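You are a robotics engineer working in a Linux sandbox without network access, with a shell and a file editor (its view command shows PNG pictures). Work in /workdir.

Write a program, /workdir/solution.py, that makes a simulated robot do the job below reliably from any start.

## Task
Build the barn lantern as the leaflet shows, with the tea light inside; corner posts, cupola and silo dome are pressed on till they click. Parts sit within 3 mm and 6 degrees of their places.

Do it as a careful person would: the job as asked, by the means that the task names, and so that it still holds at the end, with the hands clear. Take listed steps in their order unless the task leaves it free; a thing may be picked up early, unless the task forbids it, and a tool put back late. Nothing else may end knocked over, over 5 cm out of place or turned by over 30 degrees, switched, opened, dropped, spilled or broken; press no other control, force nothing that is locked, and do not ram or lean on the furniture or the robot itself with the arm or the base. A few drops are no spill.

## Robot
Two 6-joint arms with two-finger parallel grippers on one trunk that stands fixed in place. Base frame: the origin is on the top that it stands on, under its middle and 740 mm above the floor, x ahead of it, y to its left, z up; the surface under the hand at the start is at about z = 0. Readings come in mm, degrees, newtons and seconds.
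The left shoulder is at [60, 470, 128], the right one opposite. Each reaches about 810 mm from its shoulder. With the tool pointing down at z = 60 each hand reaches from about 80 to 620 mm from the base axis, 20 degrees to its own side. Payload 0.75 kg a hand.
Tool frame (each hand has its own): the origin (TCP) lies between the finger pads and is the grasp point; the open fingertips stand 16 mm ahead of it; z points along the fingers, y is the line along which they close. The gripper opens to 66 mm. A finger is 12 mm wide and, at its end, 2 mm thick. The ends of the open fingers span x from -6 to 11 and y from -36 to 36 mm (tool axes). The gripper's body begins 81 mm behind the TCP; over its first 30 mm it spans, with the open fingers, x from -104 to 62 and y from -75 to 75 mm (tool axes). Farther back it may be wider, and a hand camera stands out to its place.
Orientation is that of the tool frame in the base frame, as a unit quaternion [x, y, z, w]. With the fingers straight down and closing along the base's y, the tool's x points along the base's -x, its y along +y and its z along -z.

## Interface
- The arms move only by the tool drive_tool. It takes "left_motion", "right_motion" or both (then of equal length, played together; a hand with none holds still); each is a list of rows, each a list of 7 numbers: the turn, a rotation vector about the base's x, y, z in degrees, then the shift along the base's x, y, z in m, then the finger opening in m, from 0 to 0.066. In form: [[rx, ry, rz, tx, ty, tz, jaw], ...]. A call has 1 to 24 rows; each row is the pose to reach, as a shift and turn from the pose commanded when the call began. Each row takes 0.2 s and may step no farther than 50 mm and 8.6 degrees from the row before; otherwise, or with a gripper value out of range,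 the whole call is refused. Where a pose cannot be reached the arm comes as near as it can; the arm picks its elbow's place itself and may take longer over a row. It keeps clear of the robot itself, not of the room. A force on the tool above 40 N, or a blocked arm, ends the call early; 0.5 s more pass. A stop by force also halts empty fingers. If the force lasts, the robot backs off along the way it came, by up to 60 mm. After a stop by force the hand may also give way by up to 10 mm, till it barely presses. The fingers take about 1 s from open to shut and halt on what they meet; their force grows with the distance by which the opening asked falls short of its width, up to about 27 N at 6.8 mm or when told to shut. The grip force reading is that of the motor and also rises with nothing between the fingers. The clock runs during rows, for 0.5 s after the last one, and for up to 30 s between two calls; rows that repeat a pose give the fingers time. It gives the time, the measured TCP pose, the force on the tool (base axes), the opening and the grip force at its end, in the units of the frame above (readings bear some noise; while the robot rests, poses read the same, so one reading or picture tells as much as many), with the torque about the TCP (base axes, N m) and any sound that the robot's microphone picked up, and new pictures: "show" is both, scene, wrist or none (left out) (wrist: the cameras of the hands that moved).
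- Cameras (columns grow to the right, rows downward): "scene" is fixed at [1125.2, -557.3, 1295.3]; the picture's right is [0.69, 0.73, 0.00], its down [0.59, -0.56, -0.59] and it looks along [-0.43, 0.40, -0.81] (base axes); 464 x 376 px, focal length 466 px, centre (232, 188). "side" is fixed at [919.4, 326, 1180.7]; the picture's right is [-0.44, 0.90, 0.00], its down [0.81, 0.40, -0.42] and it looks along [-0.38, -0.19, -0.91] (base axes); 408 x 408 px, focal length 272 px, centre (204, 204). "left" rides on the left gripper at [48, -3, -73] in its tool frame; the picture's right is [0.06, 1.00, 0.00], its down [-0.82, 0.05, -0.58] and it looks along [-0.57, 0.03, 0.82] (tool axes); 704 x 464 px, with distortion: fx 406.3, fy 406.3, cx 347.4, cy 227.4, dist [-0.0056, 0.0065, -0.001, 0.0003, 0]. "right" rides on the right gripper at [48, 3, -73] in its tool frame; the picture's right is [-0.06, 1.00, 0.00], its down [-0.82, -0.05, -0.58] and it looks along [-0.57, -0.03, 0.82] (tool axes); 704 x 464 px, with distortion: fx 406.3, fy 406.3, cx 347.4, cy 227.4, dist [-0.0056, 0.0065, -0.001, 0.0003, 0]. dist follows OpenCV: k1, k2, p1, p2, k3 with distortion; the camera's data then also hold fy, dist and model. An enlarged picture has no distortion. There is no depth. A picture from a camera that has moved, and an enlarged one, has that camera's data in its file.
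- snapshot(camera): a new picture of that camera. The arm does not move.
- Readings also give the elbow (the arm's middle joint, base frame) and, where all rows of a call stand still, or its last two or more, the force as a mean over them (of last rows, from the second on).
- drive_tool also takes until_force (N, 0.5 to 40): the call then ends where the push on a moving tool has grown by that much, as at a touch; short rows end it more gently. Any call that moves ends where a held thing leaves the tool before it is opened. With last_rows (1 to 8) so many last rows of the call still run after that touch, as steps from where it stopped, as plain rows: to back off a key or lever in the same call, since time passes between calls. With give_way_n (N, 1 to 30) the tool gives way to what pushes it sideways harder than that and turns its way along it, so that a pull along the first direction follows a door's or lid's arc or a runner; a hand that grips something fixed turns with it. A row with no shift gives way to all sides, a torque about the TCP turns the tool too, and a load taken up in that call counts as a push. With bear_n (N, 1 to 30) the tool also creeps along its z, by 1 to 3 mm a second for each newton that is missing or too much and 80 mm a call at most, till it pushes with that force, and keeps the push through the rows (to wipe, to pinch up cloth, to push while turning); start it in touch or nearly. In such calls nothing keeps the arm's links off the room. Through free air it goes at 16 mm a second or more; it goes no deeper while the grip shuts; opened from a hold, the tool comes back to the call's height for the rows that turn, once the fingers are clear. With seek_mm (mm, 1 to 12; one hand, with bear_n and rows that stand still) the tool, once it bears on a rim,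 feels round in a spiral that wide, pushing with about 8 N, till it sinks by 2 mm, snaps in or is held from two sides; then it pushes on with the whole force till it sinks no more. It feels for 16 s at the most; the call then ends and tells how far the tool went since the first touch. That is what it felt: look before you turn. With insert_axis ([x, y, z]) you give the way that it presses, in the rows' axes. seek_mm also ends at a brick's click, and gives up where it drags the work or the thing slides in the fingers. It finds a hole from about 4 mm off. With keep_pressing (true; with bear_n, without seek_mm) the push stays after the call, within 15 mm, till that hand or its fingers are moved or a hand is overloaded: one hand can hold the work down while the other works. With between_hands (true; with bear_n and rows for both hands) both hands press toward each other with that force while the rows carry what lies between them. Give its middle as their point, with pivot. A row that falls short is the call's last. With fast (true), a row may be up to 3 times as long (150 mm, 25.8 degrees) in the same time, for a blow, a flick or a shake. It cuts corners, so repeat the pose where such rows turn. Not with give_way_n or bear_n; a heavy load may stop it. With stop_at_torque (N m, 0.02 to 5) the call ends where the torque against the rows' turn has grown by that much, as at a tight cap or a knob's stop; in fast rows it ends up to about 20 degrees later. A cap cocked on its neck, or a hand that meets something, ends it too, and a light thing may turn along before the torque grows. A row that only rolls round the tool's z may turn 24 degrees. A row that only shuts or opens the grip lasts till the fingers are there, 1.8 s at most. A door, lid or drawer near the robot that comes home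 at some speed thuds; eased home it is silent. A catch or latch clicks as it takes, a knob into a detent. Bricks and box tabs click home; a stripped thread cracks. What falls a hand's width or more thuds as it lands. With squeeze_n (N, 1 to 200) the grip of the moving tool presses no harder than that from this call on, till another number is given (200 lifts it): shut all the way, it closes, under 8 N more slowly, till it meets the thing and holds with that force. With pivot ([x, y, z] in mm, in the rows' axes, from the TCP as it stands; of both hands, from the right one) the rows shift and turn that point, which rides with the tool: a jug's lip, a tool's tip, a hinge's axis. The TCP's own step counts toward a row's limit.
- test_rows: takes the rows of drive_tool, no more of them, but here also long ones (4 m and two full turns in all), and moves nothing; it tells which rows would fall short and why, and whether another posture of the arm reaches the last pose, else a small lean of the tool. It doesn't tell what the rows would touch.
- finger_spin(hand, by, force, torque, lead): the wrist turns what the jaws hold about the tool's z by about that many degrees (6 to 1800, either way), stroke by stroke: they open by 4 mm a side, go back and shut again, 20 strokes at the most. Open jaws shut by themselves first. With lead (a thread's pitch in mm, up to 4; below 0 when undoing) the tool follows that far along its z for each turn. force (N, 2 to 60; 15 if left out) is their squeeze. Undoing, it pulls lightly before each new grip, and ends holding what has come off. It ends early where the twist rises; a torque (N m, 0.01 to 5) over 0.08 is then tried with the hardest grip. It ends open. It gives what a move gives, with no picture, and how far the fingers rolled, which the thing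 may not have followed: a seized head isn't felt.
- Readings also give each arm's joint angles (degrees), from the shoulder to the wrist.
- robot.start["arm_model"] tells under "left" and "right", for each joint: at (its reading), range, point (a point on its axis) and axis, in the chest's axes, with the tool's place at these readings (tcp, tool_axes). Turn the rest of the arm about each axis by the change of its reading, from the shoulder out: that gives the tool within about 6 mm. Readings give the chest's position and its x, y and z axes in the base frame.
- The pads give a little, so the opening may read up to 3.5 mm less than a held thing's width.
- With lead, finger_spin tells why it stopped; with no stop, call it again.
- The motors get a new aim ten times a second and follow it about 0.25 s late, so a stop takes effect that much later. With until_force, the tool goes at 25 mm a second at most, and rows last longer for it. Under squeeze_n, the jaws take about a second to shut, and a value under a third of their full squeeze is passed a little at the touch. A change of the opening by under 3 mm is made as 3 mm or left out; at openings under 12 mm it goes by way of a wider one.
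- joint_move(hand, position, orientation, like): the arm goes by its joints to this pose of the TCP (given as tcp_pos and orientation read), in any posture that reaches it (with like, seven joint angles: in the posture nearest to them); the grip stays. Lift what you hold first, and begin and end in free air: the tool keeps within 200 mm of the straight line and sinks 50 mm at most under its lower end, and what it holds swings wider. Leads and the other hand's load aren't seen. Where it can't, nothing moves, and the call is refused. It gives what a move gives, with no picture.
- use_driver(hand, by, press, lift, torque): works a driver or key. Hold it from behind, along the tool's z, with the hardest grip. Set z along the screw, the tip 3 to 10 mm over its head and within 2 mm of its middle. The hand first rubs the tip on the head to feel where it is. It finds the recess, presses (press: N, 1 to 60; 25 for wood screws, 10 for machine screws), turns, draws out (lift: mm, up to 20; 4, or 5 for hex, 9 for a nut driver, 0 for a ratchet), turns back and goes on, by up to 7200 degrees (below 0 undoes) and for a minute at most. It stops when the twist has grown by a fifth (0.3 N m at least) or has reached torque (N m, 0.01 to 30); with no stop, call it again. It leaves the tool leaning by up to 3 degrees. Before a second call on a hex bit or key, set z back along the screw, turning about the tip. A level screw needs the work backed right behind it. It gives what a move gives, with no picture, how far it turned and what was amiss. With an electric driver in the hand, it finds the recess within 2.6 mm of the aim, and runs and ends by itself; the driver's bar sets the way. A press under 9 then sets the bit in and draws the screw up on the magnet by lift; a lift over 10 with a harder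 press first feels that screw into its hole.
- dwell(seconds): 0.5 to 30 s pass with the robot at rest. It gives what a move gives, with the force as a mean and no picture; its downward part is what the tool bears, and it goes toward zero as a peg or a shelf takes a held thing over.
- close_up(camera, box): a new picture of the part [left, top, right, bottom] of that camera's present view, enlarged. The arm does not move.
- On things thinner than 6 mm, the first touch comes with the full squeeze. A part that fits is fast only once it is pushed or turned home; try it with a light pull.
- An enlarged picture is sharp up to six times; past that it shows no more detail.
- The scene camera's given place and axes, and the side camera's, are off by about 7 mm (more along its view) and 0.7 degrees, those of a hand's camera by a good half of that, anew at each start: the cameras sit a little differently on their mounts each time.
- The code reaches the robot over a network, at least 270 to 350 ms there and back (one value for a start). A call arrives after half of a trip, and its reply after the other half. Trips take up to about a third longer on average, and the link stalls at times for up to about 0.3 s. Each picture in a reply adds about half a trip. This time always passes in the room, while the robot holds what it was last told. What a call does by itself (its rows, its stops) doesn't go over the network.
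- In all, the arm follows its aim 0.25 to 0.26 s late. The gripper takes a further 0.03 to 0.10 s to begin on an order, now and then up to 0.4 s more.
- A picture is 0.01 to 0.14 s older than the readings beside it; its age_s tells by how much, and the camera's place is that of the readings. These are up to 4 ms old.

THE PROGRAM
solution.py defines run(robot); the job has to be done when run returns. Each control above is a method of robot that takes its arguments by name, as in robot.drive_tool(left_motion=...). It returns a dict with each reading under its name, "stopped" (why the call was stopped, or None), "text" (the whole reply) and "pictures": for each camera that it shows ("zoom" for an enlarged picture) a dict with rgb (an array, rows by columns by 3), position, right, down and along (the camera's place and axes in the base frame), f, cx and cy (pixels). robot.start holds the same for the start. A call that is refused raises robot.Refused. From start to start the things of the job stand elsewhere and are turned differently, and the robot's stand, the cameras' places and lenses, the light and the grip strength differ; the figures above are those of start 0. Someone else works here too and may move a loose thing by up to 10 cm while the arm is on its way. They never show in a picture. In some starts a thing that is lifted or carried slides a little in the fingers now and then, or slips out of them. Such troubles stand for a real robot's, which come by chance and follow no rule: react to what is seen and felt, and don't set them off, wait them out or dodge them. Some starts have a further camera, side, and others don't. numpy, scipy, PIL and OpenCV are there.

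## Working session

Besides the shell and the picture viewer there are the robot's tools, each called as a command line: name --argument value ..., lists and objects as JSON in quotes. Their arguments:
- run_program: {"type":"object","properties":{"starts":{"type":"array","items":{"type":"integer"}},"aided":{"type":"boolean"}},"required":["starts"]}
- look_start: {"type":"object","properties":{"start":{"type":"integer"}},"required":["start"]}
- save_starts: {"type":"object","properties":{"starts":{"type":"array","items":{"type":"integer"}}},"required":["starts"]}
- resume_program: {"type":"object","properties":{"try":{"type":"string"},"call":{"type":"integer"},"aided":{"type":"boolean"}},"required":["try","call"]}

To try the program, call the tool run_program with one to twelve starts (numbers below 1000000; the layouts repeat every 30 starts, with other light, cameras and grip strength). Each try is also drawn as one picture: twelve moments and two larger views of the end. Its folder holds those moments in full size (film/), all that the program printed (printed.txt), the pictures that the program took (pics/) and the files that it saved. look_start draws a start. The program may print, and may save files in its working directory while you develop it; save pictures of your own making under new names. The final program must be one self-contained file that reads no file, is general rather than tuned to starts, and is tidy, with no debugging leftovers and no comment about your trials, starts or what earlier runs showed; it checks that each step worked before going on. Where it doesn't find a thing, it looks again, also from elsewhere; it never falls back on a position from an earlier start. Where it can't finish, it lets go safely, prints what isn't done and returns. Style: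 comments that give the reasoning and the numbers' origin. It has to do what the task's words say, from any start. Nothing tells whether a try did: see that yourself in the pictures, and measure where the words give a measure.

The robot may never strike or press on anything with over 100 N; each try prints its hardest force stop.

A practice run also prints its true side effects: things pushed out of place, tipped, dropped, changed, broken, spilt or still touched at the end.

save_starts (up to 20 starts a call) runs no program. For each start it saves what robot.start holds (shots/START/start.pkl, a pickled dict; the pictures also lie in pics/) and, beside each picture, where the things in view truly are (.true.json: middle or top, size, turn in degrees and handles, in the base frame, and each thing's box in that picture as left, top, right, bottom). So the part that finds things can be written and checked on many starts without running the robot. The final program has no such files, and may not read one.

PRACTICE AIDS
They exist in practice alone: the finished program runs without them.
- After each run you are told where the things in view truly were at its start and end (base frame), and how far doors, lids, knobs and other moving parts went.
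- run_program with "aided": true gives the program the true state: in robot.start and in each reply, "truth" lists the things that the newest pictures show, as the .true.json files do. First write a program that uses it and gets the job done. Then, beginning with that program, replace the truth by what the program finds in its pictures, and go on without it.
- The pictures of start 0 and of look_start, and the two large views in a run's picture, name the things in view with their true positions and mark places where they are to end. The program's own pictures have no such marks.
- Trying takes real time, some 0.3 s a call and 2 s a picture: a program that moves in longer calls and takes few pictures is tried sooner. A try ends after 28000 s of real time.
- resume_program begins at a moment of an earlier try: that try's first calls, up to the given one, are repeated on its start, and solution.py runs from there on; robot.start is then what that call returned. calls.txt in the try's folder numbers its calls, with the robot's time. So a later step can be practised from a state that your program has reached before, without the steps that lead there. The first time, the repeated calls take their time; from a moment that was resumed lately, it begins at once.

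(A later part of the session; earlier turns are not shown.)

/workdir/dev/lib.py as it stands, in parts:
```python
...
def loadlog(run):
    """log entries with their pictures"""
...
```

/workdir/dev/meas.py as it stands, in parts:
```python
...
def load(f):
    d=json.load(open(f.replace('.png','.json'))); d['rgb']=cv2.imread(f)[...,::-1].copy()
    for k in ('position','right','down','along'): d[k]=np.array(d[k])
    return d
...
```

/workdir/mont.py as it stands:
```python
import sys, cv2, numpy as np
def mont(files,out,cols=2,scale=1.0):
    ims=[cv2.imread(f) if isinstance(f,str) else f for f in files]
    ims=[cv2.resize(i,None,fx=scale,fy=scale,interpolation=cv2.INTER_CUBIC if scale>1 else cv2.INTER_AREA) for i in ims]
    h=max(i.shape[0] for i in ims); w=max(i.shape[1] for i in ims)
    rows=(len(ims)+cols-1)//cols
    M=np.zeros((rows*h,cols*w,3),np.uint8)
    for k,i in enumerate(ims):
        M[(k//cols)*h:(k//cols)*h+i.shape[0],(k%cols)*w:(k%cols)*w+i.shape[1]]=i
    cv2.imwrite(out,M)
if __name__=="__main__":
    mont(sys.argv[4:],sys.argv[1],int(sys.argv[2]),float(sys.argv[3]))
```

```bash
cd /workdir; cat dev/lib.py dev/x1.py dev/e5b.py dev/truth.py dev/meas.py
```

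```text
import glob,sys,pickle,json,os,time
for _f in sorted(glob.glob('/workdir/src/*.py')): exec(compile(open(_f).read(),_f,'exec'),globals())
np.set_printoptions(precision=2,suppress=True,linewidth=200)
def load(f):
    d=json.load(open(f.replace('.png','.json'))); d['rgb']=cv2.imread(f)[...,::-1].copy()
    for k in ('position','right','down','along'): d[k]=np.array(d[k])
    return d
def loadlog(run):
    """log entries with their pictures"""
    L=pickle.load(open(run+'/log.pkl','rb'))
    files=sorted(glob.glob(run+'/pics/*.png')); js=[(f,json.load(open(f.replace('.png','.json')))) for f in files]; used=set()
    for e in L:
        for c,p in e['pics'].items():
            for f,j in js:
                if f not in used and f.endswith(c+'.png') and np.allclose(j['position'],p['position']) and abs(j['cx']-p['cx'])<.01 and abs(j['cy']-p['cy'])<.01 and abs(j.get('age_s',0)-p.get('age_s',0))<1e-6:
                    p['file']=f; used.add(f); break
    return L
def tcp(e,h): return pose(e[h+'_tcp_pos'],Rotation.from_quat(e[h+'_orientation']).as_matrix())
def draw(view,seen,bodies=(),s=1.0,col=(0,255,255),spacing=4):
    im=cv2.resize(view.rgb[...,::-1],None,fx=s,fy=s,interpolation=cv2.INTER_CUBIC)
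    for b in seen:
        P,uv,n=view.outline(b,bodies,spacing,2000)
        for u in (uv+.5)*s-.5: cv2.circle(im,tuple(int(round(a*16)) for a in u),10,col,-1,cv2.LINE_AA,4)
    return im
sys.path.insert(0,'/workdir'); from mont import mont
import pickle,time
def toolT(p,az,tilt,roll=0): return pose(p)@turn('z',az)@turn('y',180-tilt)@turn('z',roll)
MOUNT=shift(48,0,-73)@turn('y',-35)
class X:
    def __init__(s,robot):
        s.r=robot; s.last=robot.start; s.log=[]; s.n=0
        s.K={h:Linkage(s.last['arm_model'][h],np.array(s.last['chest position'])) for h in ('left','right')} if 'arm_model' in s.last else None
        s.cmd={h:s.pose(h) for h in ('left','right')}
        s.jaw={h:min(66,s.last[h+'_finger_gap']) for h in ('left','right')}
        s.cam={}
        s.rec('start',robot.start)
    def rec(s,what,r,**k):
        d={a:b for a,b in r.items() if a not in('pictures',)}
        d['pics']={c:{a:b for a,b in p.items() if a!='rgb'} for c,p in r.get('pictures',{}).items()}
        for c,p in r.get('pictures',{}).items(): s.cam[c]=p
        d['what']=what; d['n']=s.n; d['cmd']={h:T.copy() for h,T in s.cmd.items()}; d.update(k); d['wall']=time.time()
        s.log.append(d); s.n+=1
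        if 'left_tcp_pos' in r: s.last=r
        return r
    def save(s): pickle.dump(s.log,open('log.pkl','wb'))
    def pose(s,h): return pose(s.last[h+'_tcp_pos'],Rotation.from_quat(s.last[h+'_orientation']).as_matrix())
    def play(s,h,Ts,jaw=None,show='none',tag=None,**k):
        if jaw is not None: s.jaw[h]=jaw
        while Ts:
            ch,Ts=Ts[:24],Ts[24:]; C=s.cmd[h]
            rows=[[*Rotation.from_matrix(T[:3,:3]@C[:3,:3].T).as_rotvec(degrees=True),*((T[:3,3]-C[:3,3])/1000),s.jaw[h]/1000] for T in ch]
            s.cmd[h]=ch[-1]
            r=s.rec('go',s.r.drive_tool(**{h+'_motion':[[float(x) for x in w] for w in rows]},show=show if not Ts else 'none',**k),hand=h,tag=tag)
            if r['stopped']: print('STOP',r['stopped']); break
        return r
    def go(s,h,T,hold=1,step=30,**k):
        K=s.K[h]; q0,_=K.solve(s.cmd[h]); q1,room=K.solve(T); assert room>-5,(room,q1)
        n=1
        while True:
            Ts=[K.tool(q0+(q1-q0)*i/n) for i in range(n+1)]
            d=np.array([untwist(inv(a)@b) for a,b in zip(Ts,Ts[1:])])
            if np.linalg.norm(d[:,:3],axis=1).max()<step and np.linalg.norm(d[:,3:],axis=1).max()<7: break
            n+=1
        return s.play(h,Ts[1:]+[T]*hold,**k)
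    def line(s,h,T,hold=1,step=10,**k):
        C=s.cmd[h]; v=untwist(inv(C)@T); n=int(max(1,np.ceil(np.linalg.norm(v[:3])/step),np.ceil(np.linalg.norm(v[3:])/5)))
        return s.play(h,[C@twist(v*(i+1)/n) for i in range(n)]+[T]*hold,**k)
    def snap(s,c,**k): return s.rec('snap',s.r.snapshot(camera=c),cam=c,**k)
    def zoom(s,c,box,**k): return s.rec('zoom',s.r.close_up(camera=c,box=[int(b) for b in box]),cam=c,box=box,**k)
    def truth(s,name): return sorted([t for t in s.log[0]['truth'] if t['name']==name],key=lambda t:t['centre'][1])
    def viewT(s,target,dist,az,elev,roll=0,up=12):
        """camera looks along az/elev at target, which lies `up` degrees above the picture's middle"""
        C=pose(target)@turn('z',az)@turn('y',90+elev)@turn('z',roll)@shift(0,0,-dist)@turn('y',-up)
        return C@inv(MOUNT)
    def zoomat(s,c,P,half,**k):
        pc=s.cam[c]; v=np.asarray(P,float)-pc['position']
        z=v@pc['along']; u=pc['cx']+pc['f']*(v@pc['right'])/z; w=pc['cy']+pc['f']*(v@pc['down'])/z
        H,W=pc['rgb'].shape[:2]; hh=min(half*pc['f']/z,H/2); hw=hh*W/H
        u=np.clip(u,hw,W-hw); w=np.clip(w,hh,H-hh)
        return s.zoom(c,[u-hw,w-hh,u+hw,w+hh],**k)
def sync(x,h,T):
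    x.rec('jm',x.r.joint_move(hand=h,position=T[:3,3].tolist(),orientation=Rotation.from_matrix(T[:3,:3]).as_quat().tolist()),hand=h); x.cmd[h]=T
def run(robot):
    x=X(robot)
    try: main(x,robot)
    finally: x.save()
def main(x,robot):
    for h in ('left','right'): x.line(h,shift(0,0,90)@x.cmd[h],step=30)
    for h,sg in (('left',1),('right',-1)): x.go(h,toolT([330,sg*520,300],0,0)); sync(x,h,x.cmd[h])
    c=lambda n,i=0: np.array(x.truth(n)[i]['centre'])
    def look(h,P,dist,az,el,items,roll=0):
        T=x.viewT(P,dist,az,el,roll,up=10)
        if x.K[h].solve(T)[1]<0 or T[2,3]<125: print('skip',h,P,az,el,x.K[h].solve(T)[1],T[2,3]); return
        x.go(h,T,show='wrist',hold=3,tag='look')
        for Q,half in items: x.zoomat(h,Q,half,tag='part')
    po=lambda i:c('barn corner post',i); up=np.array([0,0,1.])
    h='left'
    # fingers in the own camera, against the table
    x.go(h,toolT([400,500,250],0,0))
    for hh,T in (('left',x.cmd['left']),('right',toolT([400,-150,220],30,0))):
        x.go(hh,T)
        for g in (66,45,25,12,0):
            x.play(hh,[T]*7,jaw=g,show='wrist',tag='finger'); x.zoom(hh,[200,60,504,260],tag='finger')
    # right gripper seen by the left camera
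    x.play('left',[x.cmd['left']]*6,jaw=66)
    G=np.array([430,-130,180.])
    for az,g in ((15,30),(105,30),(-75,30),(60,66)):
        x.go('right',toolT(G,az,0),jaw=g,hold=5)
        if az==15: x.go('left',x.viewT(G+60*up,400,-75,20,0,up=8),hold=3)
        x.snap('left',tag='grip'); x.zoomat('left',G+70*up,130,tag='grip'); x.zoomat('left',G+5*up,40,tag='grip')
    x.save()
def truth(s):
    out={}
    for f in glob.glob(f'/workdir/shots/{s}/pics/*.true.json'):
        for t in json.load(open(f))['things']: out[(t['name'],tuple(t['centre']))]=t
    return list(out.values())
def tray_parts(T):
    g=lambda n:sorted([t for t in T if t['name']==n],key=lambda t:t['centre'][1])
    sw=g('barn side wall'); po=g('barn corner post')
    return [sw[0],g('barn door wall')[0],po[0],po[1]],[sw[1],g('barn rear wall')[0],po[2],po[3],g('picket fence')[0]]
import numpy as np, cv2, json, pickle
from scipy.spatial.transform import Rotation as Rot
np.set_printoptions(precision=2,suppress=True,linewidth=200)
def load(f):
    d=json.load(open(f.replace('.png','.json'))); d['rgb']=cv2.imread(f)[...,::-1].copy()
    for k in ('position','right','down','along'): d[k]=np.array(d[k])
    return d
def rect(pic,O,ex,ey,xr,yr,s):
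    """orthophoto of the plane O+x*ex+y*ey"""
    xs=np.arange(xr[0],xr[1],1/s); ys=np.arange(yr[1],yr[0],-1/s)
    X,Y=np.meshgrid(xs,ys); P=np.asarray(O)+X[...,None]*np.asarray(ex)+Y[...,None]*np.asarray(ey)-pic['position']
    z=P@pic['along']; u=pic['cx']+pic['f']*(P@pic['right'])/z-.5; v=pic['cy']+pic['f']*(P@pic['down'])/z-.5
    im=cv2.remap(pic['rgb'][...,::-1].copy(),u.astype('f'),v.astype('f'),cv2.INTER_CUBIC)
    return im
def grid(im,xr,yr,s,step=10):
    o=im.copy()
    for x in np.arange(np.ceil(xr[0]/step)*step,xr[1],step):
        u=int(round((x-xr[0])*s)); cv2.line(o,(u,0),(u,o.shape[0]),(255,255,0),1); cv2.putText(im,'%g'%x,(u+1,10),0,.35,(0,255,255),1);cv2.putText(o,'%g'%x,(u+1,10),0,.35,(0,255,255),1)
    for y in np.arange(np.ceil(yr[0]/step)*step,yr[1],step):
        v=int(round((yr[1]-y)*s)); cv2.line(o,(0,v),(o.shape[1],v),(255,255,0),1); cv2.putText(im,'%g'%y,(0,v-1),0,.35,(0,255,255),1);cv2.putText(o,'%g'%y,(0,v-1),0,.35,(0,255,255),1)
    return cv2.addWeighted(im,.65,o,.35,0)
```

```bash
cd /workdir; cat dev/e5.py; cat dev/e3.py; cat dev/cal1.py dev/cal2.py; ls tmp pics runs/002_start0/pics; cat shots/0/pics/000_scene.true.json | python3 -c "
import json,sys
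for t in json.load(sys.stdin)['things']: print(t)"
```

```text
def sync(x,h,T):
    x.rec('jm',x.r.joint_move(hand=h,position=T[:3,3].tolist(),orientation=Rotation.from_matrix(T[:3,:3]).as_quat().tolist()),hand=h); x.cmd[h]=T
def run(robot):
    x=X(robot)
    for h in ('left','right'): x.line(h,shift(0,0,90)@x.cmd[h],step=30)
    for h,sg in (('left',1),('right',-1)): x.go(h,toolT([330,sg*520,300],0,0)); sync(x,h,x.cmd[h])
    c=lambda n,i=0: np.array(x.truth(n)[i]['centre'])
    def look(h,P,dist,az,el,items,roll=0):
        T=x.viewT(P,dist,az,el,roll,up=10)
        if x.K[h].solve(T)[1]<0 or T[2,3]<125: print('skip',h,P,az,el,x.K[h].solve(T)[1],T[2,3]); return
        x.go(h,T,show='wrist',hold=3,tag='look')
        for Q,half in items: x.zoomat(h,Q,half,tag='part')
    po=lambda i:c('barn corner post',i); up=np.array([0,0,1.])
    h='right'
    look(h,c('barn roof'),300,20,75,[(c('barn roof'),85)])
    look(h,c('barn roof'),330,70,40,[(c('barn roof'),85),(c('barn roof')+28*up,25)])
    look(h,c('barn side wall'),300,30,40,[(c('barn side wall'),50)])
    look(h,c('barn door wall'),330,5,35,[(c('barn door wall'),65)])
    look(h,c('barn door wall'),300,50,45,[(c('barn door wall'),65),(c('led tea light'),30)])
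    look(h,po(0),280,15,65,[(po(0),50),(po(0)+30*up,25),(c('led tea light'),30)])
    look(h,po(0),280,70,35,[(po(0),50),(po(0)+30*up,25),(c('led tea light'),30)])
    x.go(h,toolT([330,-520,300],0,0))
    h='left'
    look(h,c('barn cupola'),230,-30,80,[(c('barn cupola'),25)])
    look(h,c('fish weather vane'),260,-30,45,[(c('fish weather vane'),25),(c('barn cupola'),25)])
    look(h,c('fish weather vane'),260,-90,40,[(c('fish weather vane'),25),(c('barn cupola'),25)])
    look(h,c('picket fence'),280,-25,40,[(c('picket fence'),35),(c('barn side wall',1),50)])
    look(h,c('barn rear wall'),330,5,35,[(c('barn rear wall'),65),(c('barn silo'),65),(c('barn silo')+45*up,30)])
    look(h,c('silo dome'),300,-45,40,[(c('silo dome'),30),(po(2),50)])
    look(h,c('silo dome'),260,-20,65,[(c('silo dome'),30),(po(2),50)])
    # fingers in the own camera, against the table
    x.go(h,toolT([400,500,250],0,0))
    for hh,T in (('left',x.cmd['left']),('right',toolT([400,-100,250],30,0))):
        x.go(hh,T)
        for g in (66,45,25,12,0):
            x.play(hh,[T]*7,jaw=g,show='wrist',tag='finger'); x.zoom(hh,[200,60,504,260],tag='finger')
    # right gripper seen by the left camera
    x.play('left',[x.cmd['left']]*6,jaw=66)
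    G=np.array([470,-80,200.])
    for az,g in ((30,30),(120,30),(-60,30),(75,66)):
        x.go('right',toolT(G,az,0),jaw=g,hold=5)
        if az==30: x.go('left',x.viewT(G+60*up,400,-60,15,0,up=8),hold=3)
        x.snap('left',tag='grip'); x.zoomat('left',G+70*up,130,tag='grip'); x.zoomat('left',G+5*up,40,tag='grip')
    x.save()
def run(robot):
    x=X(robot); rng=np.random.default_rng(1)
    B=np.array(x.truth('barn yard base')[0]['centre'])
    for h in ('left','right'): x.line(h,shift(0,0,90)@x.cmd[h],step=30)
    for h,sg in (('left',1),('right',-1)): x.go(h,toolT([330,sg*520,300],0,0))
    x.zoomat('scene',B,130)
    for h,sg in (('right',-1),('left',1)):
        K=x.K[h]; az0=np.degrees(np.arctan2(B[1]-K.shoulder[1],B[0]-K.shoulder[0]))
        x.go(h,x.viewT(B,380,az0,50))
        n=0
        while n<22:
            T=x.viewT(B+rng.uniform(-30,30,3)*[1,1,0],rng.uniform(230,400),az0+rng.uniform(-60,60),rng.uniform(35,88),rng.choice([0,0,0,90,-90,140,-140])+rng.uniform(-25,25),up=rng.uniform(3,14))
            q,room=K.solve(T)
            if room<3 or T[2,3]<150 or abs(q[3])>75 or K.links(q)[2][2,3]<290 or T[0,3]<400 and T[2,3]<280: continue
            x.go(h,T,show='wrist',hold=3,tag='cal'); n+=1
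        x.go(h,x.viewT(B,300,az0,55),show='wrist',hold=3,tag='cal')
        for ax in range(3):
            for i in range(18):
                d=np.zeros(3); d[ax]=1.5 if i<6 or i>=15 else -1.5
                x.line(h,pose(d)@x.cmd[h],hold=1,show='wrist' if h=='right' and i%2 else 'none',tag=('step',ax,i))
        for i in range(3): x.rec('dwell',robot.dwell(seconds=2),hand=h)
        x.go(h,toolT([330,sg*520,300],0,0))
    x.save()
exec(open('/workdir/dev/lib.py').read()); exec(open('/workdir/dev/truth.py').read())
def green(rgb):
    f=cv2.GaussianBlur(rgb,(0,0),1.2).astype(np.float32)+4
    return (f[...,1]>1.35*f[...,2])&(f[...,1]>1.07*f[...,0])&(f[...,1]>50)
def coarse(view,body,cam):
    """turn the camera so that the green area and the lines fit"""
    best=None; T0=cam.local.copy(); M=view.edge_maps(3); G=green(view.rgb).astype('f'); D=(view.rgb.max(2)<60).astype('f')
    gp=np.array([(x,y,14) for x in (-90,-55,0,30,90) for y in (-60,-30,30,60)])
    for roll in np.arange(-6,7,2):
      for dz in (-8,0,8):
        cam.local=T0@turn('z',roll)@shift(0,0,dz)
        P,uv,n=view.outline(body,[],6,250); b=view.bins(n); g=view.project(apply(body.world,gp))
        S=np.stack(np.meshgrid(np.arange(-60,61,2),np.arange(-60,61,2)),-1).reshape(-1,2)
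        U=np.clip(np.round(uv).astype(int)[None]+S[:,None],0,view.size-1); V=np.clip(np.round(g).astype(int)[None]+S[:,None],0,view.size-1)
        sc=M[b[None],U[...,1],U[...,0]].mean(1)+.5*G[V[...,1],V[...,0]].mean(1)
        i=sc.argmax()
        if best is None or sc[i]>best[0]: best=(sc[i],cam.local@turn('y',-np.degrees(S[i,0]/view.f[0]))@turn('x',np.degrees(S[i,1]/view.f[0])))
    cam.local=best[1]
if __name__=='__main__':
  out=[]
  for s in (0,11):
    L=loadlog(f'runs/006_start{s}'); t=[t for t in L[0]['truth'] if t['name']=='barn yard base'][0]
    base=Frame(flat(*t['centre'][:2],0,t['yaw']),None,make_base()); ims=[]
    for e in L:
        h=e.get('hand')
        if h in e['pics']:
            p=load(e['pics'][h]['file']); C0=camera_pose(p); cam=Frame(C0.copy()); v=View(p,cam)
            coarse(v,base,cam); r=fit([v],[base],{cam:[15,15,15,4,4,4]},slack=(6,3,1.5,1))
            d=untwist(inv(tcp(e,h))@cam.local@inv(C0)@tcp(e,h))
            out.append(dict(s=s,h=h,tag=e['tag'],T=tcp(e,h),C0=C0,C=cam.local,q=e[h+'_joint angles'],rep=r[base,v],spread=cam.spread,file=e['pics'][h]['file'],cmd=e['cmd'][h],F=e[h+'_contact_force']))
            if s==0 and (len(out)%2==0): print(h,e['tag'],d,np.round(r[base,v],2),np.round(e[h+'_joint angles'])[[0,1,3,4,5,6]])
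            if len(ims)<6: ims.append(draw(v,[base]))
    if s==0: mont(ims,'tmp/a.png',3,.8)
  pickle.dump(out,open('tmp/cal1.pkl','wb'))
exec(open('/workdir/dev/lib.py').read())
from scipy.optimize import least_squares
D=pickle.load(open('tmp/cal1.pkl','rb')); L=pickle.load(open('runs/006_start0/log.pkl','rb'))
K={h:Linkage(L[0]['arm_model'][h],np.array(L[0]['chest position'])) for h in ('left','right')}
def loads(k,q):
    s,e,w,t=k.links(q); g=np.array([0,0,-1.])
    cg=w[:3,3]+70*t[:3,2]-5*t[:3,0]
    m=[(.5*(s[:3,3]+e[:3,3]),.8),(.5*(e[:3,3]+w[:3,3]),.8),(cg,.7)]
    f=lambda ax,o,ms:sum(ax@np.cross(p-o,g)*mm for p,mm in ms)/100
    return np.array([0,f(s[:3,1],s[:3,3],m),f(s[:3,1],e[:3,3],m[1:]),f(e[:3,0],w[:3,3],m[2:]),f(w[:3,1],w[:3,3],m[2:]),0])
def model(k,d,p):
    q,_=k.solve(d['T'])
    q=q+p['off']+p['sag']*loads(k,q)+p['gain']*(q-[40,20,70,0,70,0])/100+p['sin']*np.sin(np.radians(q))+p['cos']*np.cos(np.radians(q))
    sh=twist(p['root']); 
    shoulder = pose(k.shoulder)@sh @ turn("z", q[0])@turn('x',p['tw'][0]) @ turn("y", q[1] + k.crook - 90)
    elbow = shoulder @ shift(k.upper+p['len'][0], p['len'][2], 0)@turn('x',p['tw'][1]) @turn('z',p['tw'][2])@ turn("y", q[2] - k.crook)@turn('z',p['tw'][3]) @ turn("x", q[3])
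    wrist = elbow @ shift(k.fore+p['len'][1], 0, p['len'][3]) @turn('z',p['tw'][4])@ turn("y", q[4])
    T=wrist @turn('z',p['tw'][5])@ turn("x", q[5]) @ shift(k.hand, 0, 0) @ turn("y", 90)
    return T@inv(d['T'])@d['C0']@twist(p['cam'])
SIG=dict(off=np.full(6,3.),cam=[4,4,4,.5,.5,.5],root=[1,1,.5,.01,.01,.3],sag=np.full(6,.5),gain=np.full(6,1.),len=np.full(4,2.),tw=np.full(6,.5),sin=np.full(6,.5),cos=np.full(6,.5))
for s in (0,11):
  for h in ('right','left'):
    ds=[d for d in D if d['s']==s and d['h']==h and d['tag']=='cal' and d['rep'][1]>.75]
    for use in (['off','cam','root'],['off','cam','root','sag'],['off','cam','root','sag','gain'],['off','cam','root','sag','len','tw'],['off','cam','root','sag','sin','cos']):
        def un(x):
            p={k:np.zeros(len(v)) for k,v in SIG.items()}; i=0
            for k in use: n=len(SIG[k]); p[k]=x[i:i+n]*np.array(SIG[k]); i+=n
            return p
        def err(x):
            p=un(x); o=[]
            for d in ds:
                A=shift(0,0,280); o.append(untwist(inv(model(K[h],d,p)@A)@d['C']@A))
            return np.array(o)
        x=np.zeros(sum(len(SIG[k]) for k in use)); W=np.array([.3,.3,.5,.15,.15,.1])
        for it in range(3):
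            e0=err(x); J=np.stack([(err(x+.01*v)-e0)/.01/W for v in np.eye(len(x))],-1); w=np.ones(len(ds))
            for j in range(5):
                Jw=(J*w[:,None,None]).reshape(-1,len(x)); dx=-np.linalg.solve(Jw.T@Jw+np.eye(len(x)),Jw.T@(e0/W*w[:,None]).ravel()+x)
                w=1/np.sqrt(1+(((e0/W+J@dx)**2).mean(1)/2)**2)
            x=x+dx
        class r: pass
        r.x=x
        p=un(r.x); print(s,h,len(ds),use[3:],'rms',np.median(np.abs(err(r.x)),0)*1.5,np.abs(err(r.x)).max(0))
        if len(use)>=4 and s==0 or len(use)==4: print('      ',{k:p[k] for k in (use if len(use)==4 else use[4:])})
pics:

runs/002_start0/pics:
001_zoom.png
006_zoom.png
007_zoom.png
008_zoom.png

tmp:
a.png
b.png
cal1.pkl
t.py
{'name': 'barn yard base', 'centre': [508.0, -4.0, 7.0], 'size': [196.0, 136.0, 14.0], 'yaw': -146.0, 'tilt': 0, 'foot_top_z': [0.0, 15.0], 'box': [187, 188, 254, 234]}
{'name': 'led tea light', 'centre': [560.0, -379.0, 27.0], 'size': [38.0, 38.0, 37.0], 'yaw': 129.0, 'tilt': 0, 'foot_top_z': [8.0, 45.0], 'box': [131, 288, 145, 302]}
{'name': 'barn side wall', 'centre': [524.0, -236.0, 40.0], 'size': [83.0, 4.0, 64.0], 'yaw': 102.0, 'tilt': 0, 'foot_top_z': [8.0, 72.0], 'box': [158, 237, 178, 268]}
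{'name': 'barn side wall', 'centre': [556.0, 210.0, 40.0], 'size': [83.0, 4.0, 64.0], 'yaw': 85.0, 'tilt': 0, 'foot_top_z': [8.0, 72.0], 'box': [268, 165, 288, 189]}
{'name': 'barn door wall', 'centre': [510.0, -368.0, 60.0], 'size': [98.0, 4.0, 104.0], 'yaw': 102.0, 'tilt': 0, 'foot_top_z': [8.0, 112.0], 'box': [115, 259, 140, 292]}
{'name': 'barn rear wall', 'centre': [527.0, 339.0, 60.0], 'size': [98.0, 4.0, 104.0], 'yaw': 85.0, 'tilt': 0, 'foot_top_z': [8.0, 112.0], 'box': [287, 136, 308, 162]}
{'name': 'barn roof', 'centre': [408.0, -307.0, 43.0], 'size': [113.0, 118.0, 69.0], 'yaw': 15.0, 'tilt': 0, 'foot_top_z': [8.0, 77.0], 'box': [101, 223, 154, 266]}
{'name': 'fish weather vane', 'centre': [267.0, 270.0, 15.0], 'size': [45.0, 10.0, 30.0], 'yaw': 72.0, 'tilt': 0, 'foot_top_z': [0.0, 30.0], 'box': [225, 122, 237, 131]}
{'name': 'barn silo', 'centre': [482.0, 319.0, 58.0], 'size': [42.0, 42.0, 99.0], 'yaw': -81.0, 'tilt': 0, 'foot_top_z': [8.0, 107.0], 'box': [277, 132, 291, 158]}
{'name': 'picket fence', 'centre': [481.0, 211.0, 28.0], 'size': [56.0, 4.0, 39.0], 'yaw': 85.0, 'tilt': 0, 'foot_top_z': [8.0, 47.0], 'box': [255, 159, 268, 174]}
{'name': 'barn corner post', 'centre': [625.0, -379.0, 45.0], 'size': [14.0, 14.0, 73.0], 'yaw': 102.0, 'tilt': 0, 'foot_top_z': [9.0, 81.0], 'box': [146, 299, 156, 314]}
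{'name': 'barn corner post', 'centre': [639.0, 364.0, 45.0], 'size': [14.0, 14.0, 73.0], 'yaw': 85.0, 'tilt': 0, 'foot_top_z': [9.0, 81.0], 'box': [322, 157, 331, 172]}
{'name': 'barn corner post', 'centre': [614.0, -325.0, 45.0], 'size': [14.0, 14.0, 73.0], 'yaw': 102.0, 'tilt': 0, 'foot_top_z': [9.0, 81.0], 'box': [159, 283, 168, 298]}
{'name': 'barn corner post', 'centre': [635.0, 309.0, 45.0], 'size': [14.0, 14.0, 73.0], 'yaw': 85.0, 'tilt': 0, 'foot_top_z': [9.0, 81.0], 'box': [311, 164, 319, 180]}
{'name': 'barn cupola', 'centre': [363.0, 321.0, 14.0], 'size': [28.0, 28.0, 37.0], 'yaw': 133.0, 'tilt': 78, 'foot_top_z': [-7.0, 36.0], 'box': [255, 130, 265, 138]}
{'name': 'silo dome', 'centre': [652.0, 208.0, 20.0], 'size': [45.0, 43.0, 23.0], 'yaw': -89.0, 'tilt': 0, 'foot_top_z': [8.0, 31.0], 'box': [291, 192, 305, 205]}
```

View /workdir/start0/pics/000_scene.png

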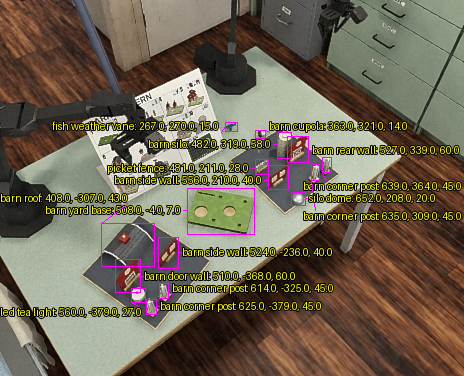

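```bash
cd /workdir; python3 - <<'E'
a=open('dev/e5.py').read(); b=open('dev/e5b.py').read()
looks=a[a.index("    h='right'\n"):a.index("    # fingers in the own camera")]
b=b.replace("    h='left'\n    # fingers",looks+"    # fingers")
open('dev/e6.py','w').write(b)
E
cat src/0[15]*.py dev/x1.py dev/e6.py > solution.py; df -h /workdir | tail -1
```

```text
/dev/vda        252G  1.5G   80G   2% /
```

run_program --starts '[0]' --aided true

```text
start 0: the program ran to its end; ended at 148 s after 88 calls; force stops 0; side effects: none; picture: runs/010_start0/film.png
truly, at the start (base frame, mm): barn yard base middle [508.0, -4.0, 7.0], turned -146.0 degrees; led tea light middle [560.0, -379.0, 27.0], turned 129.0 degrees; barn side wall middle [524.0, -236.0, 40.0], turned 102.0 degrees; barn side wall middle [556.0, 210.0, 40.0], turned 85.0 degrees; barn door wall middle [510.0, -368.0, 60.0], turned 102.0 degrees; barn rear wall middle [527.0, 339.0, 60.0], turned 85.0 degrees; barn roof middle [408.0, -307.0, 43.0], turned 15.0 degrees; fish weather vane middle [267.0, 270.0, 15.0], turned 72.0 degrees; barn silo middle [482.0, 319.0, 58.0], turned -81.0 degrees; picket fence middle [481.0, 211.0, 28.0], turned 85.0 degrees; barn corner post middle [625.0, -379.0, 45.0], turned 102.0 degrees; barn corner post middle [639.0, 364.0, 45.0], turned 85.0 degrees; barn corner post middle [614.0, -325.0, 45.0], turned 102.0 degrees; barn corner post middle [635.0, 309.0, 45.0], turned 85.0 degrees; barn cupola middle [363.0, 321.0, 14.0], turned 133.0 degrees; silo dome middle [652.0, 208.0, 20.0], turned -89.0 degrees
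truly, at the end (base frame, mm): barn yard base middle [508.0, -4.0, 7.0], turned -146.0 degrees; led tea light middle [560.0, -379.0, 27.0], turned 129.0 degrees; barn side wall middle [524.0, -236.0, 40.0], turned 102.0 degrees; barn side wall middle [556.0, 210.0, 40.0], turned 85.0 degrees; barn door wall middle [510.0, -368.0, 60.0], turned 102.0 degrees; barn rear wall middle [527.0, 339.0, 60.0], turned 85.0 degrees; barn roof middle [408.0, -307.0, 43.0], turned 15.0 degrees; fish weather vane middle [267.0, 270.0, 15.0], turned 72.0 degrees; barn silo middle [482.0, 319.0, 58.0], turned -81.0 degrees; picket fence middle [481.0, 211.0, 28.0], turned 85.0 degrees; barn corner post middle [625.0, -379.0, 45.0], turned 102.0 degrees; barn corner post middle [639.0, 364.0, 45.0], turned 85.0 degrees; barn corner post middle [614.0, -325.0, 45.0], turned 102.0 degrees; barn corner post middle [635.0, 309.0, 45.0], turned 85.0 degrees; barn cupola middle [363.0, 321.0, 14.0], turned 133.0 degrees; silo dome middle [652.0, 208.0, 20.0], turned -89.0 degrees
skip left [652. 208.  20.] -20 65 -37.24478382092594 182.64002462952902
```

```bash
cd /workdir; mkdir -p data; cp -r runs/010_start0 data/m1; python3 - <<'E'
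exec(open('dev/lib.py').read())
L=loadlog('data/m1')
for e in L:
    for c,p in e['pics'].items(): print(e['n'],e['what'],e.get('tag'),c,p.get('file'),round(p['f']))
z=[p['file'] for e in L for p in e['pics'].values() if e.get('tag')=='part']
mont(z[:12],'tmp/a.png',3,.75); mont(z[12:],'tmp/b.png',4,.6)
E
```

```text
0 start None scene data/m1/pics/000_scene.png 466
0 start None right data/m1/pics/000_right.png 406
0 start None left data/m1/pics/000_left.png 406
0 start None side data/m1/pics/000_side.png 272
7 go look right data/m1/pics/009_right.png 406
8 zoom part zoom data/m1/pics/010_zoom.png 790
9 go look right data/m1/pics/011_right.png 406
10 zoom part zoom data/m1/pics/013_zoom.png 875
11 zoom part zoom data/m1/pics/014_zoom.png 2839
12 go look right data/m1/pics/015_right.png 406
13 zoom part zoom data/m1/pics/016_zoom.png 1367
14 go look right data/m1/pics/017_right.png 406
15 zoom part zoom data/m1/pics/019_zoom.png 1149
16 go look right data/m1/pics/020_right.png 406
17 zoom part zoom data/m1/pics/021_zoom.png 1034
18 zoom part zoom data/m1/pics/022_zoom.png 2563
19 go look right data/m1/pics/023_right.png 406
20 zoom part zoom data/m1/pics/025_zoom.png 1248
21 zoom part zoom data/m1/pics/026_zoom.png 2257
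22 zoom part zoom data/m1/pics/027_zoom.png 1931
23 go look right data/m1/pics/028_right.png 406
24 zoom part zoom data/m1/pics/030_zoom.png 1231
25 zoom part zoom data/m1/pics/031_zoom.png 2342
26 zoom part zoom data/m1/pics/032_zoom.png 1951
28 go look left data/m1/pics/035_left.png 406
29 zoom part zoom data/m1/pics/036_zoom.png 2081
30 go look left data/m1/pics/037_left.png 406
31 zoom part zoom data/m1/pics/039_zoom.png 2342
32 zoom part zoom data/m1/pics/040_zoom.png 2835
33 go look left data/m1/pics/041_left.png 406
34 zoom part zoom data/m1/pics/042_zoom.png 2339
35 zoom part zoom data/m1/pics/044_zoom.png 1949
36 go look left data/m1/pics/045_left.png 406
37 zoom part zoom data/m1/pics/046_zoom.png 1836
38 zoom part zoom data/m1/pics/047_zoom.png 1529
39 go look left data/m1/pics/049_left.png 406
40 zoom part zoom data/m1/pics/050_zoom.png 1141
41 zoom part zoom data/m1/pics/051_zoom.png 996
42 zoom part zoom data/m1/pics/052_zoom.png 2012
43 go look left data/m1/pics/053_left.png 406
44 zoom part zoom data/m1/pics/055_zoom.png 2257
45 zoom part zoom data/m1/pics/056_zoom.png 975
48 go finger left data/m1/pics/060_left.png 406
49 zoom finger zoom data/m1/pics/061_zoom.png 936
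50 go finger left data/m1/pics/062_left.png 406
51 zoom finger zoom data/m1/pics/064_zoom.png 936
52 go finger left data/m1/pics/065_left.png 406
53 zoom finger zoom data/m1/pics/066_zoom.png 936
54 go finger left data/m1/pics/067_left.png 406
55 zoom finger zoom data/m1/pics/069_zoom.png 936
56 go finger left data/m1/pics/070_left.png 406
57 zoom finger zoom data/m1/pics/071_zoom.png 936
59 go finger right data/m1/pics/074_right.png 406
60 zoom finger zoom data/m1/pics/075_zoom.png 936
61 go finger right data/m1/pics/076_right.png 406
62 zoom finger zoom data/m1/pics/078_zoom.png 936
63 go finger right data/m1/pics/079_right.png 406
64 zoom finger zoom data/m1/pics/080_zoom.png 936
65 go finger right data/m1/pics/081_right.png 406
66 zoom finger zoom data/m1/pics/083_zoom.png 936
67 go finger right data/m1/pics/084_right.png 406
68 zoom finger zoom data/m1/pics/085_zoom.png 936
72 snap grip left data/m1/pics/091_left.png 406
73 zoom grip zoom data/m1/pics/092_zoom.png 695
74 zoom grip zoom data/m1/pics/093_zoom.png 2339
76 snap grip left data/m1/pics/095_left.png 406
77 zoom grip zoom data/m1/pics/096_zoom.png 695
78 zoom grip zoom data/m1/pics/098_zoom.png 2339
81 snap grip left data/m1/pics/102_left.png 406
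82 zoom grip zoom data/m1/pics/103_zoom.png 695
83 zoom grip zoom data/m1/pics/104_zoom.png 2339
86 snap grip left data/m1/pics/108_left.png 406
87 zoom grip zoom data/m1/pics/109_zoom.png 695
88 zoom grip zoom data/m1/pics/110_zoom.png 2363
```

View /workdir/tmp/a.png

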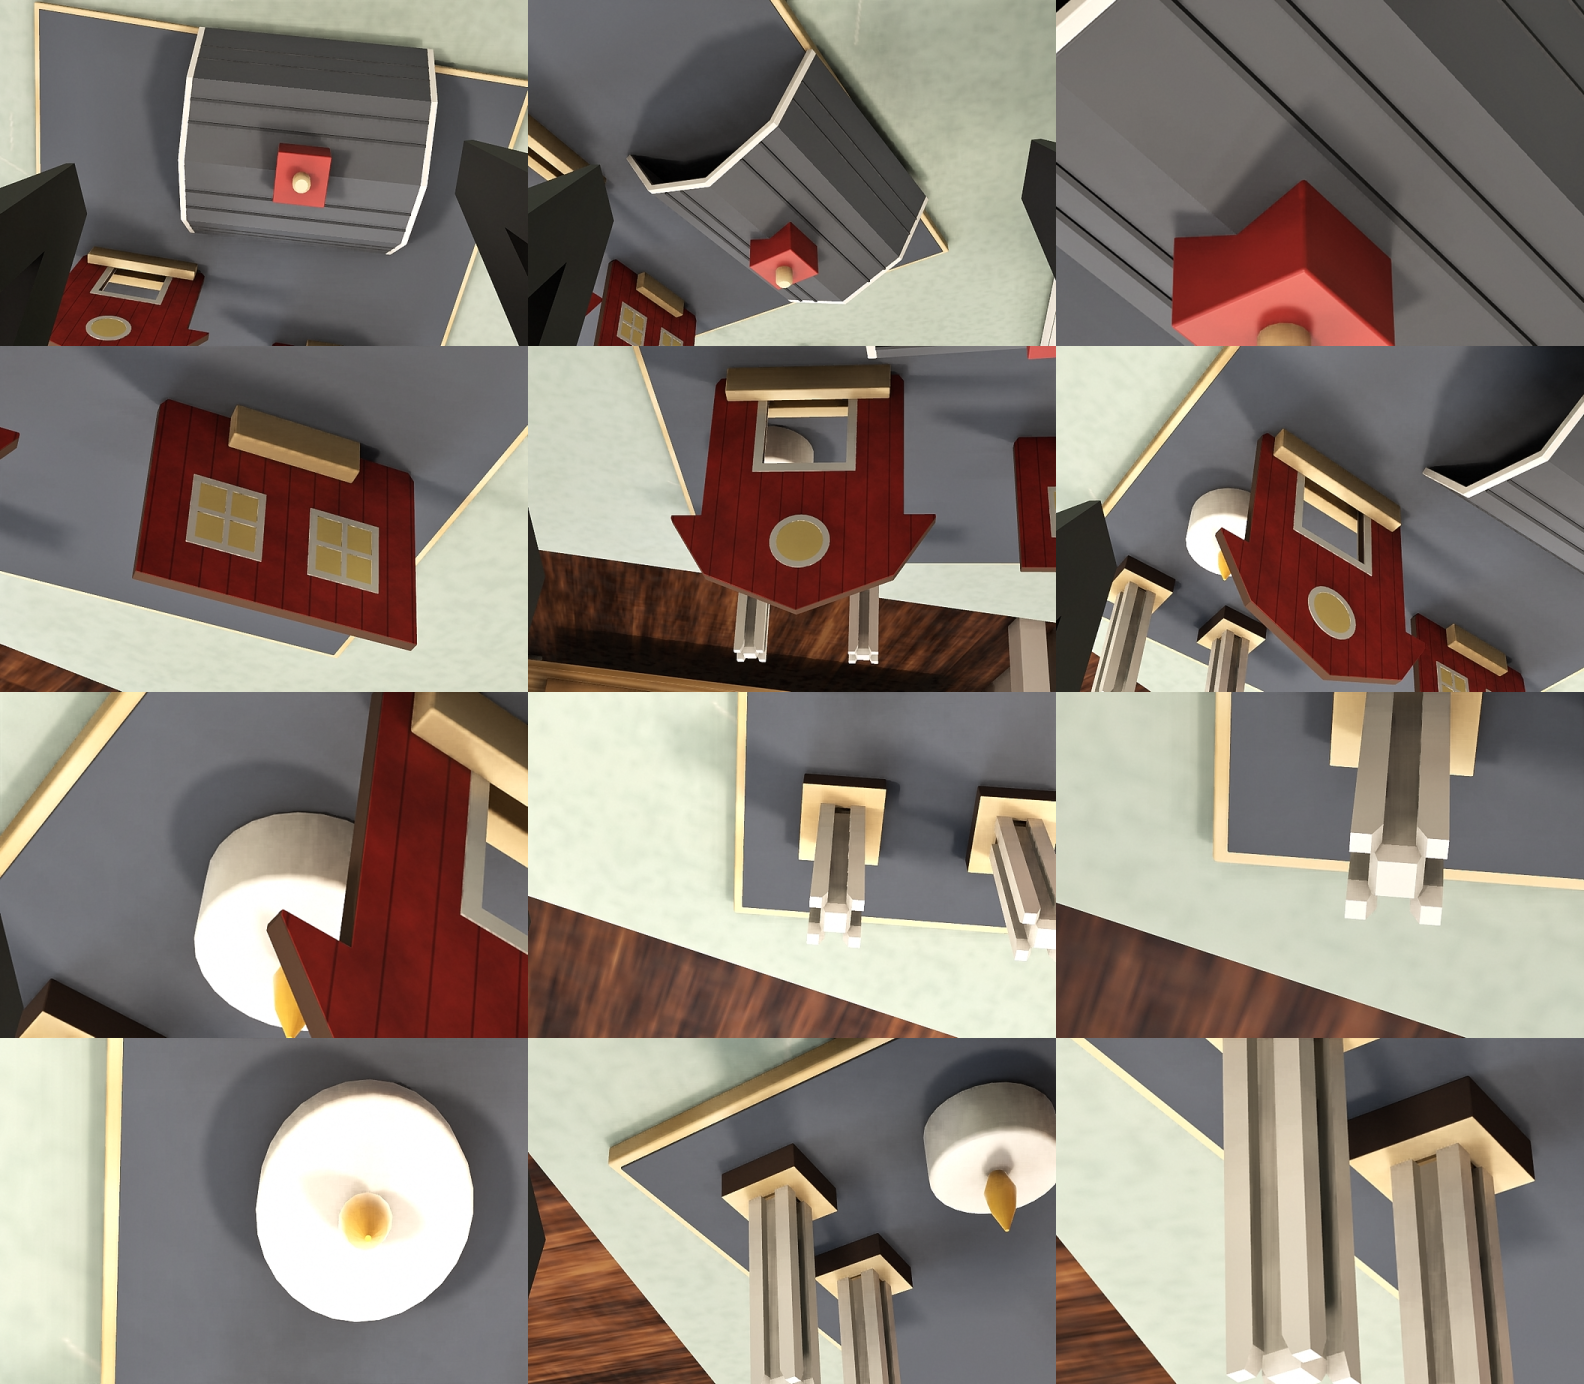

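View /workdir/tmp/b.png

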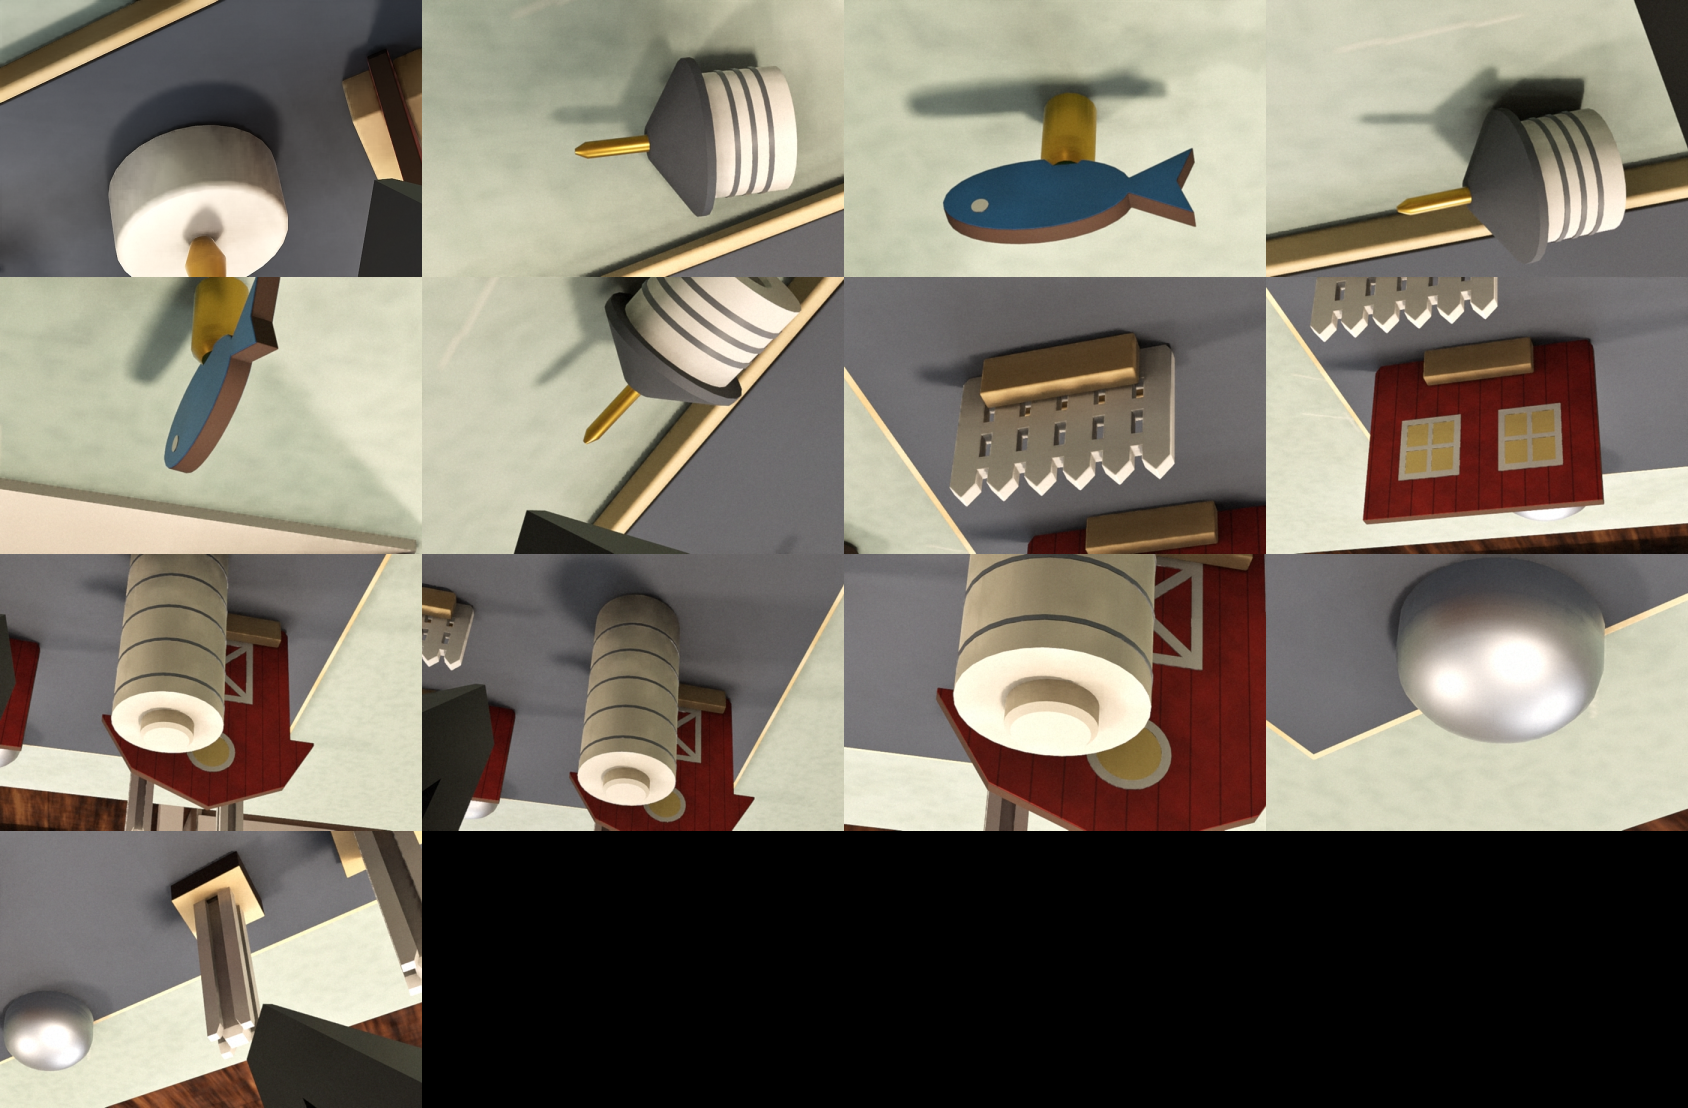

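```bash
cd /workdir; P=data/m1/pics; python3 mont.py tmp/a.png 3 .75 $P/060_left.png $P/062_left.png $P/065_left.png $P/067_left.png $P/070_left.png $P/066_zoom.png $P/074_right.png $P/079_right.png $P/080_zoom.png $P/083_zoom.png $P/085_zoom.png $P/071_zoom.png; python3 mont.py tmp/b.png 2 1 $P/092_zoom.png $P/093_zoom.png $P/096_zoom.png $P/098_zoom.png $P/103_zoom.png $P/104_zoom.png $P/109_zoom.png $P/110_zoom.png
```

```text
(no output)
```

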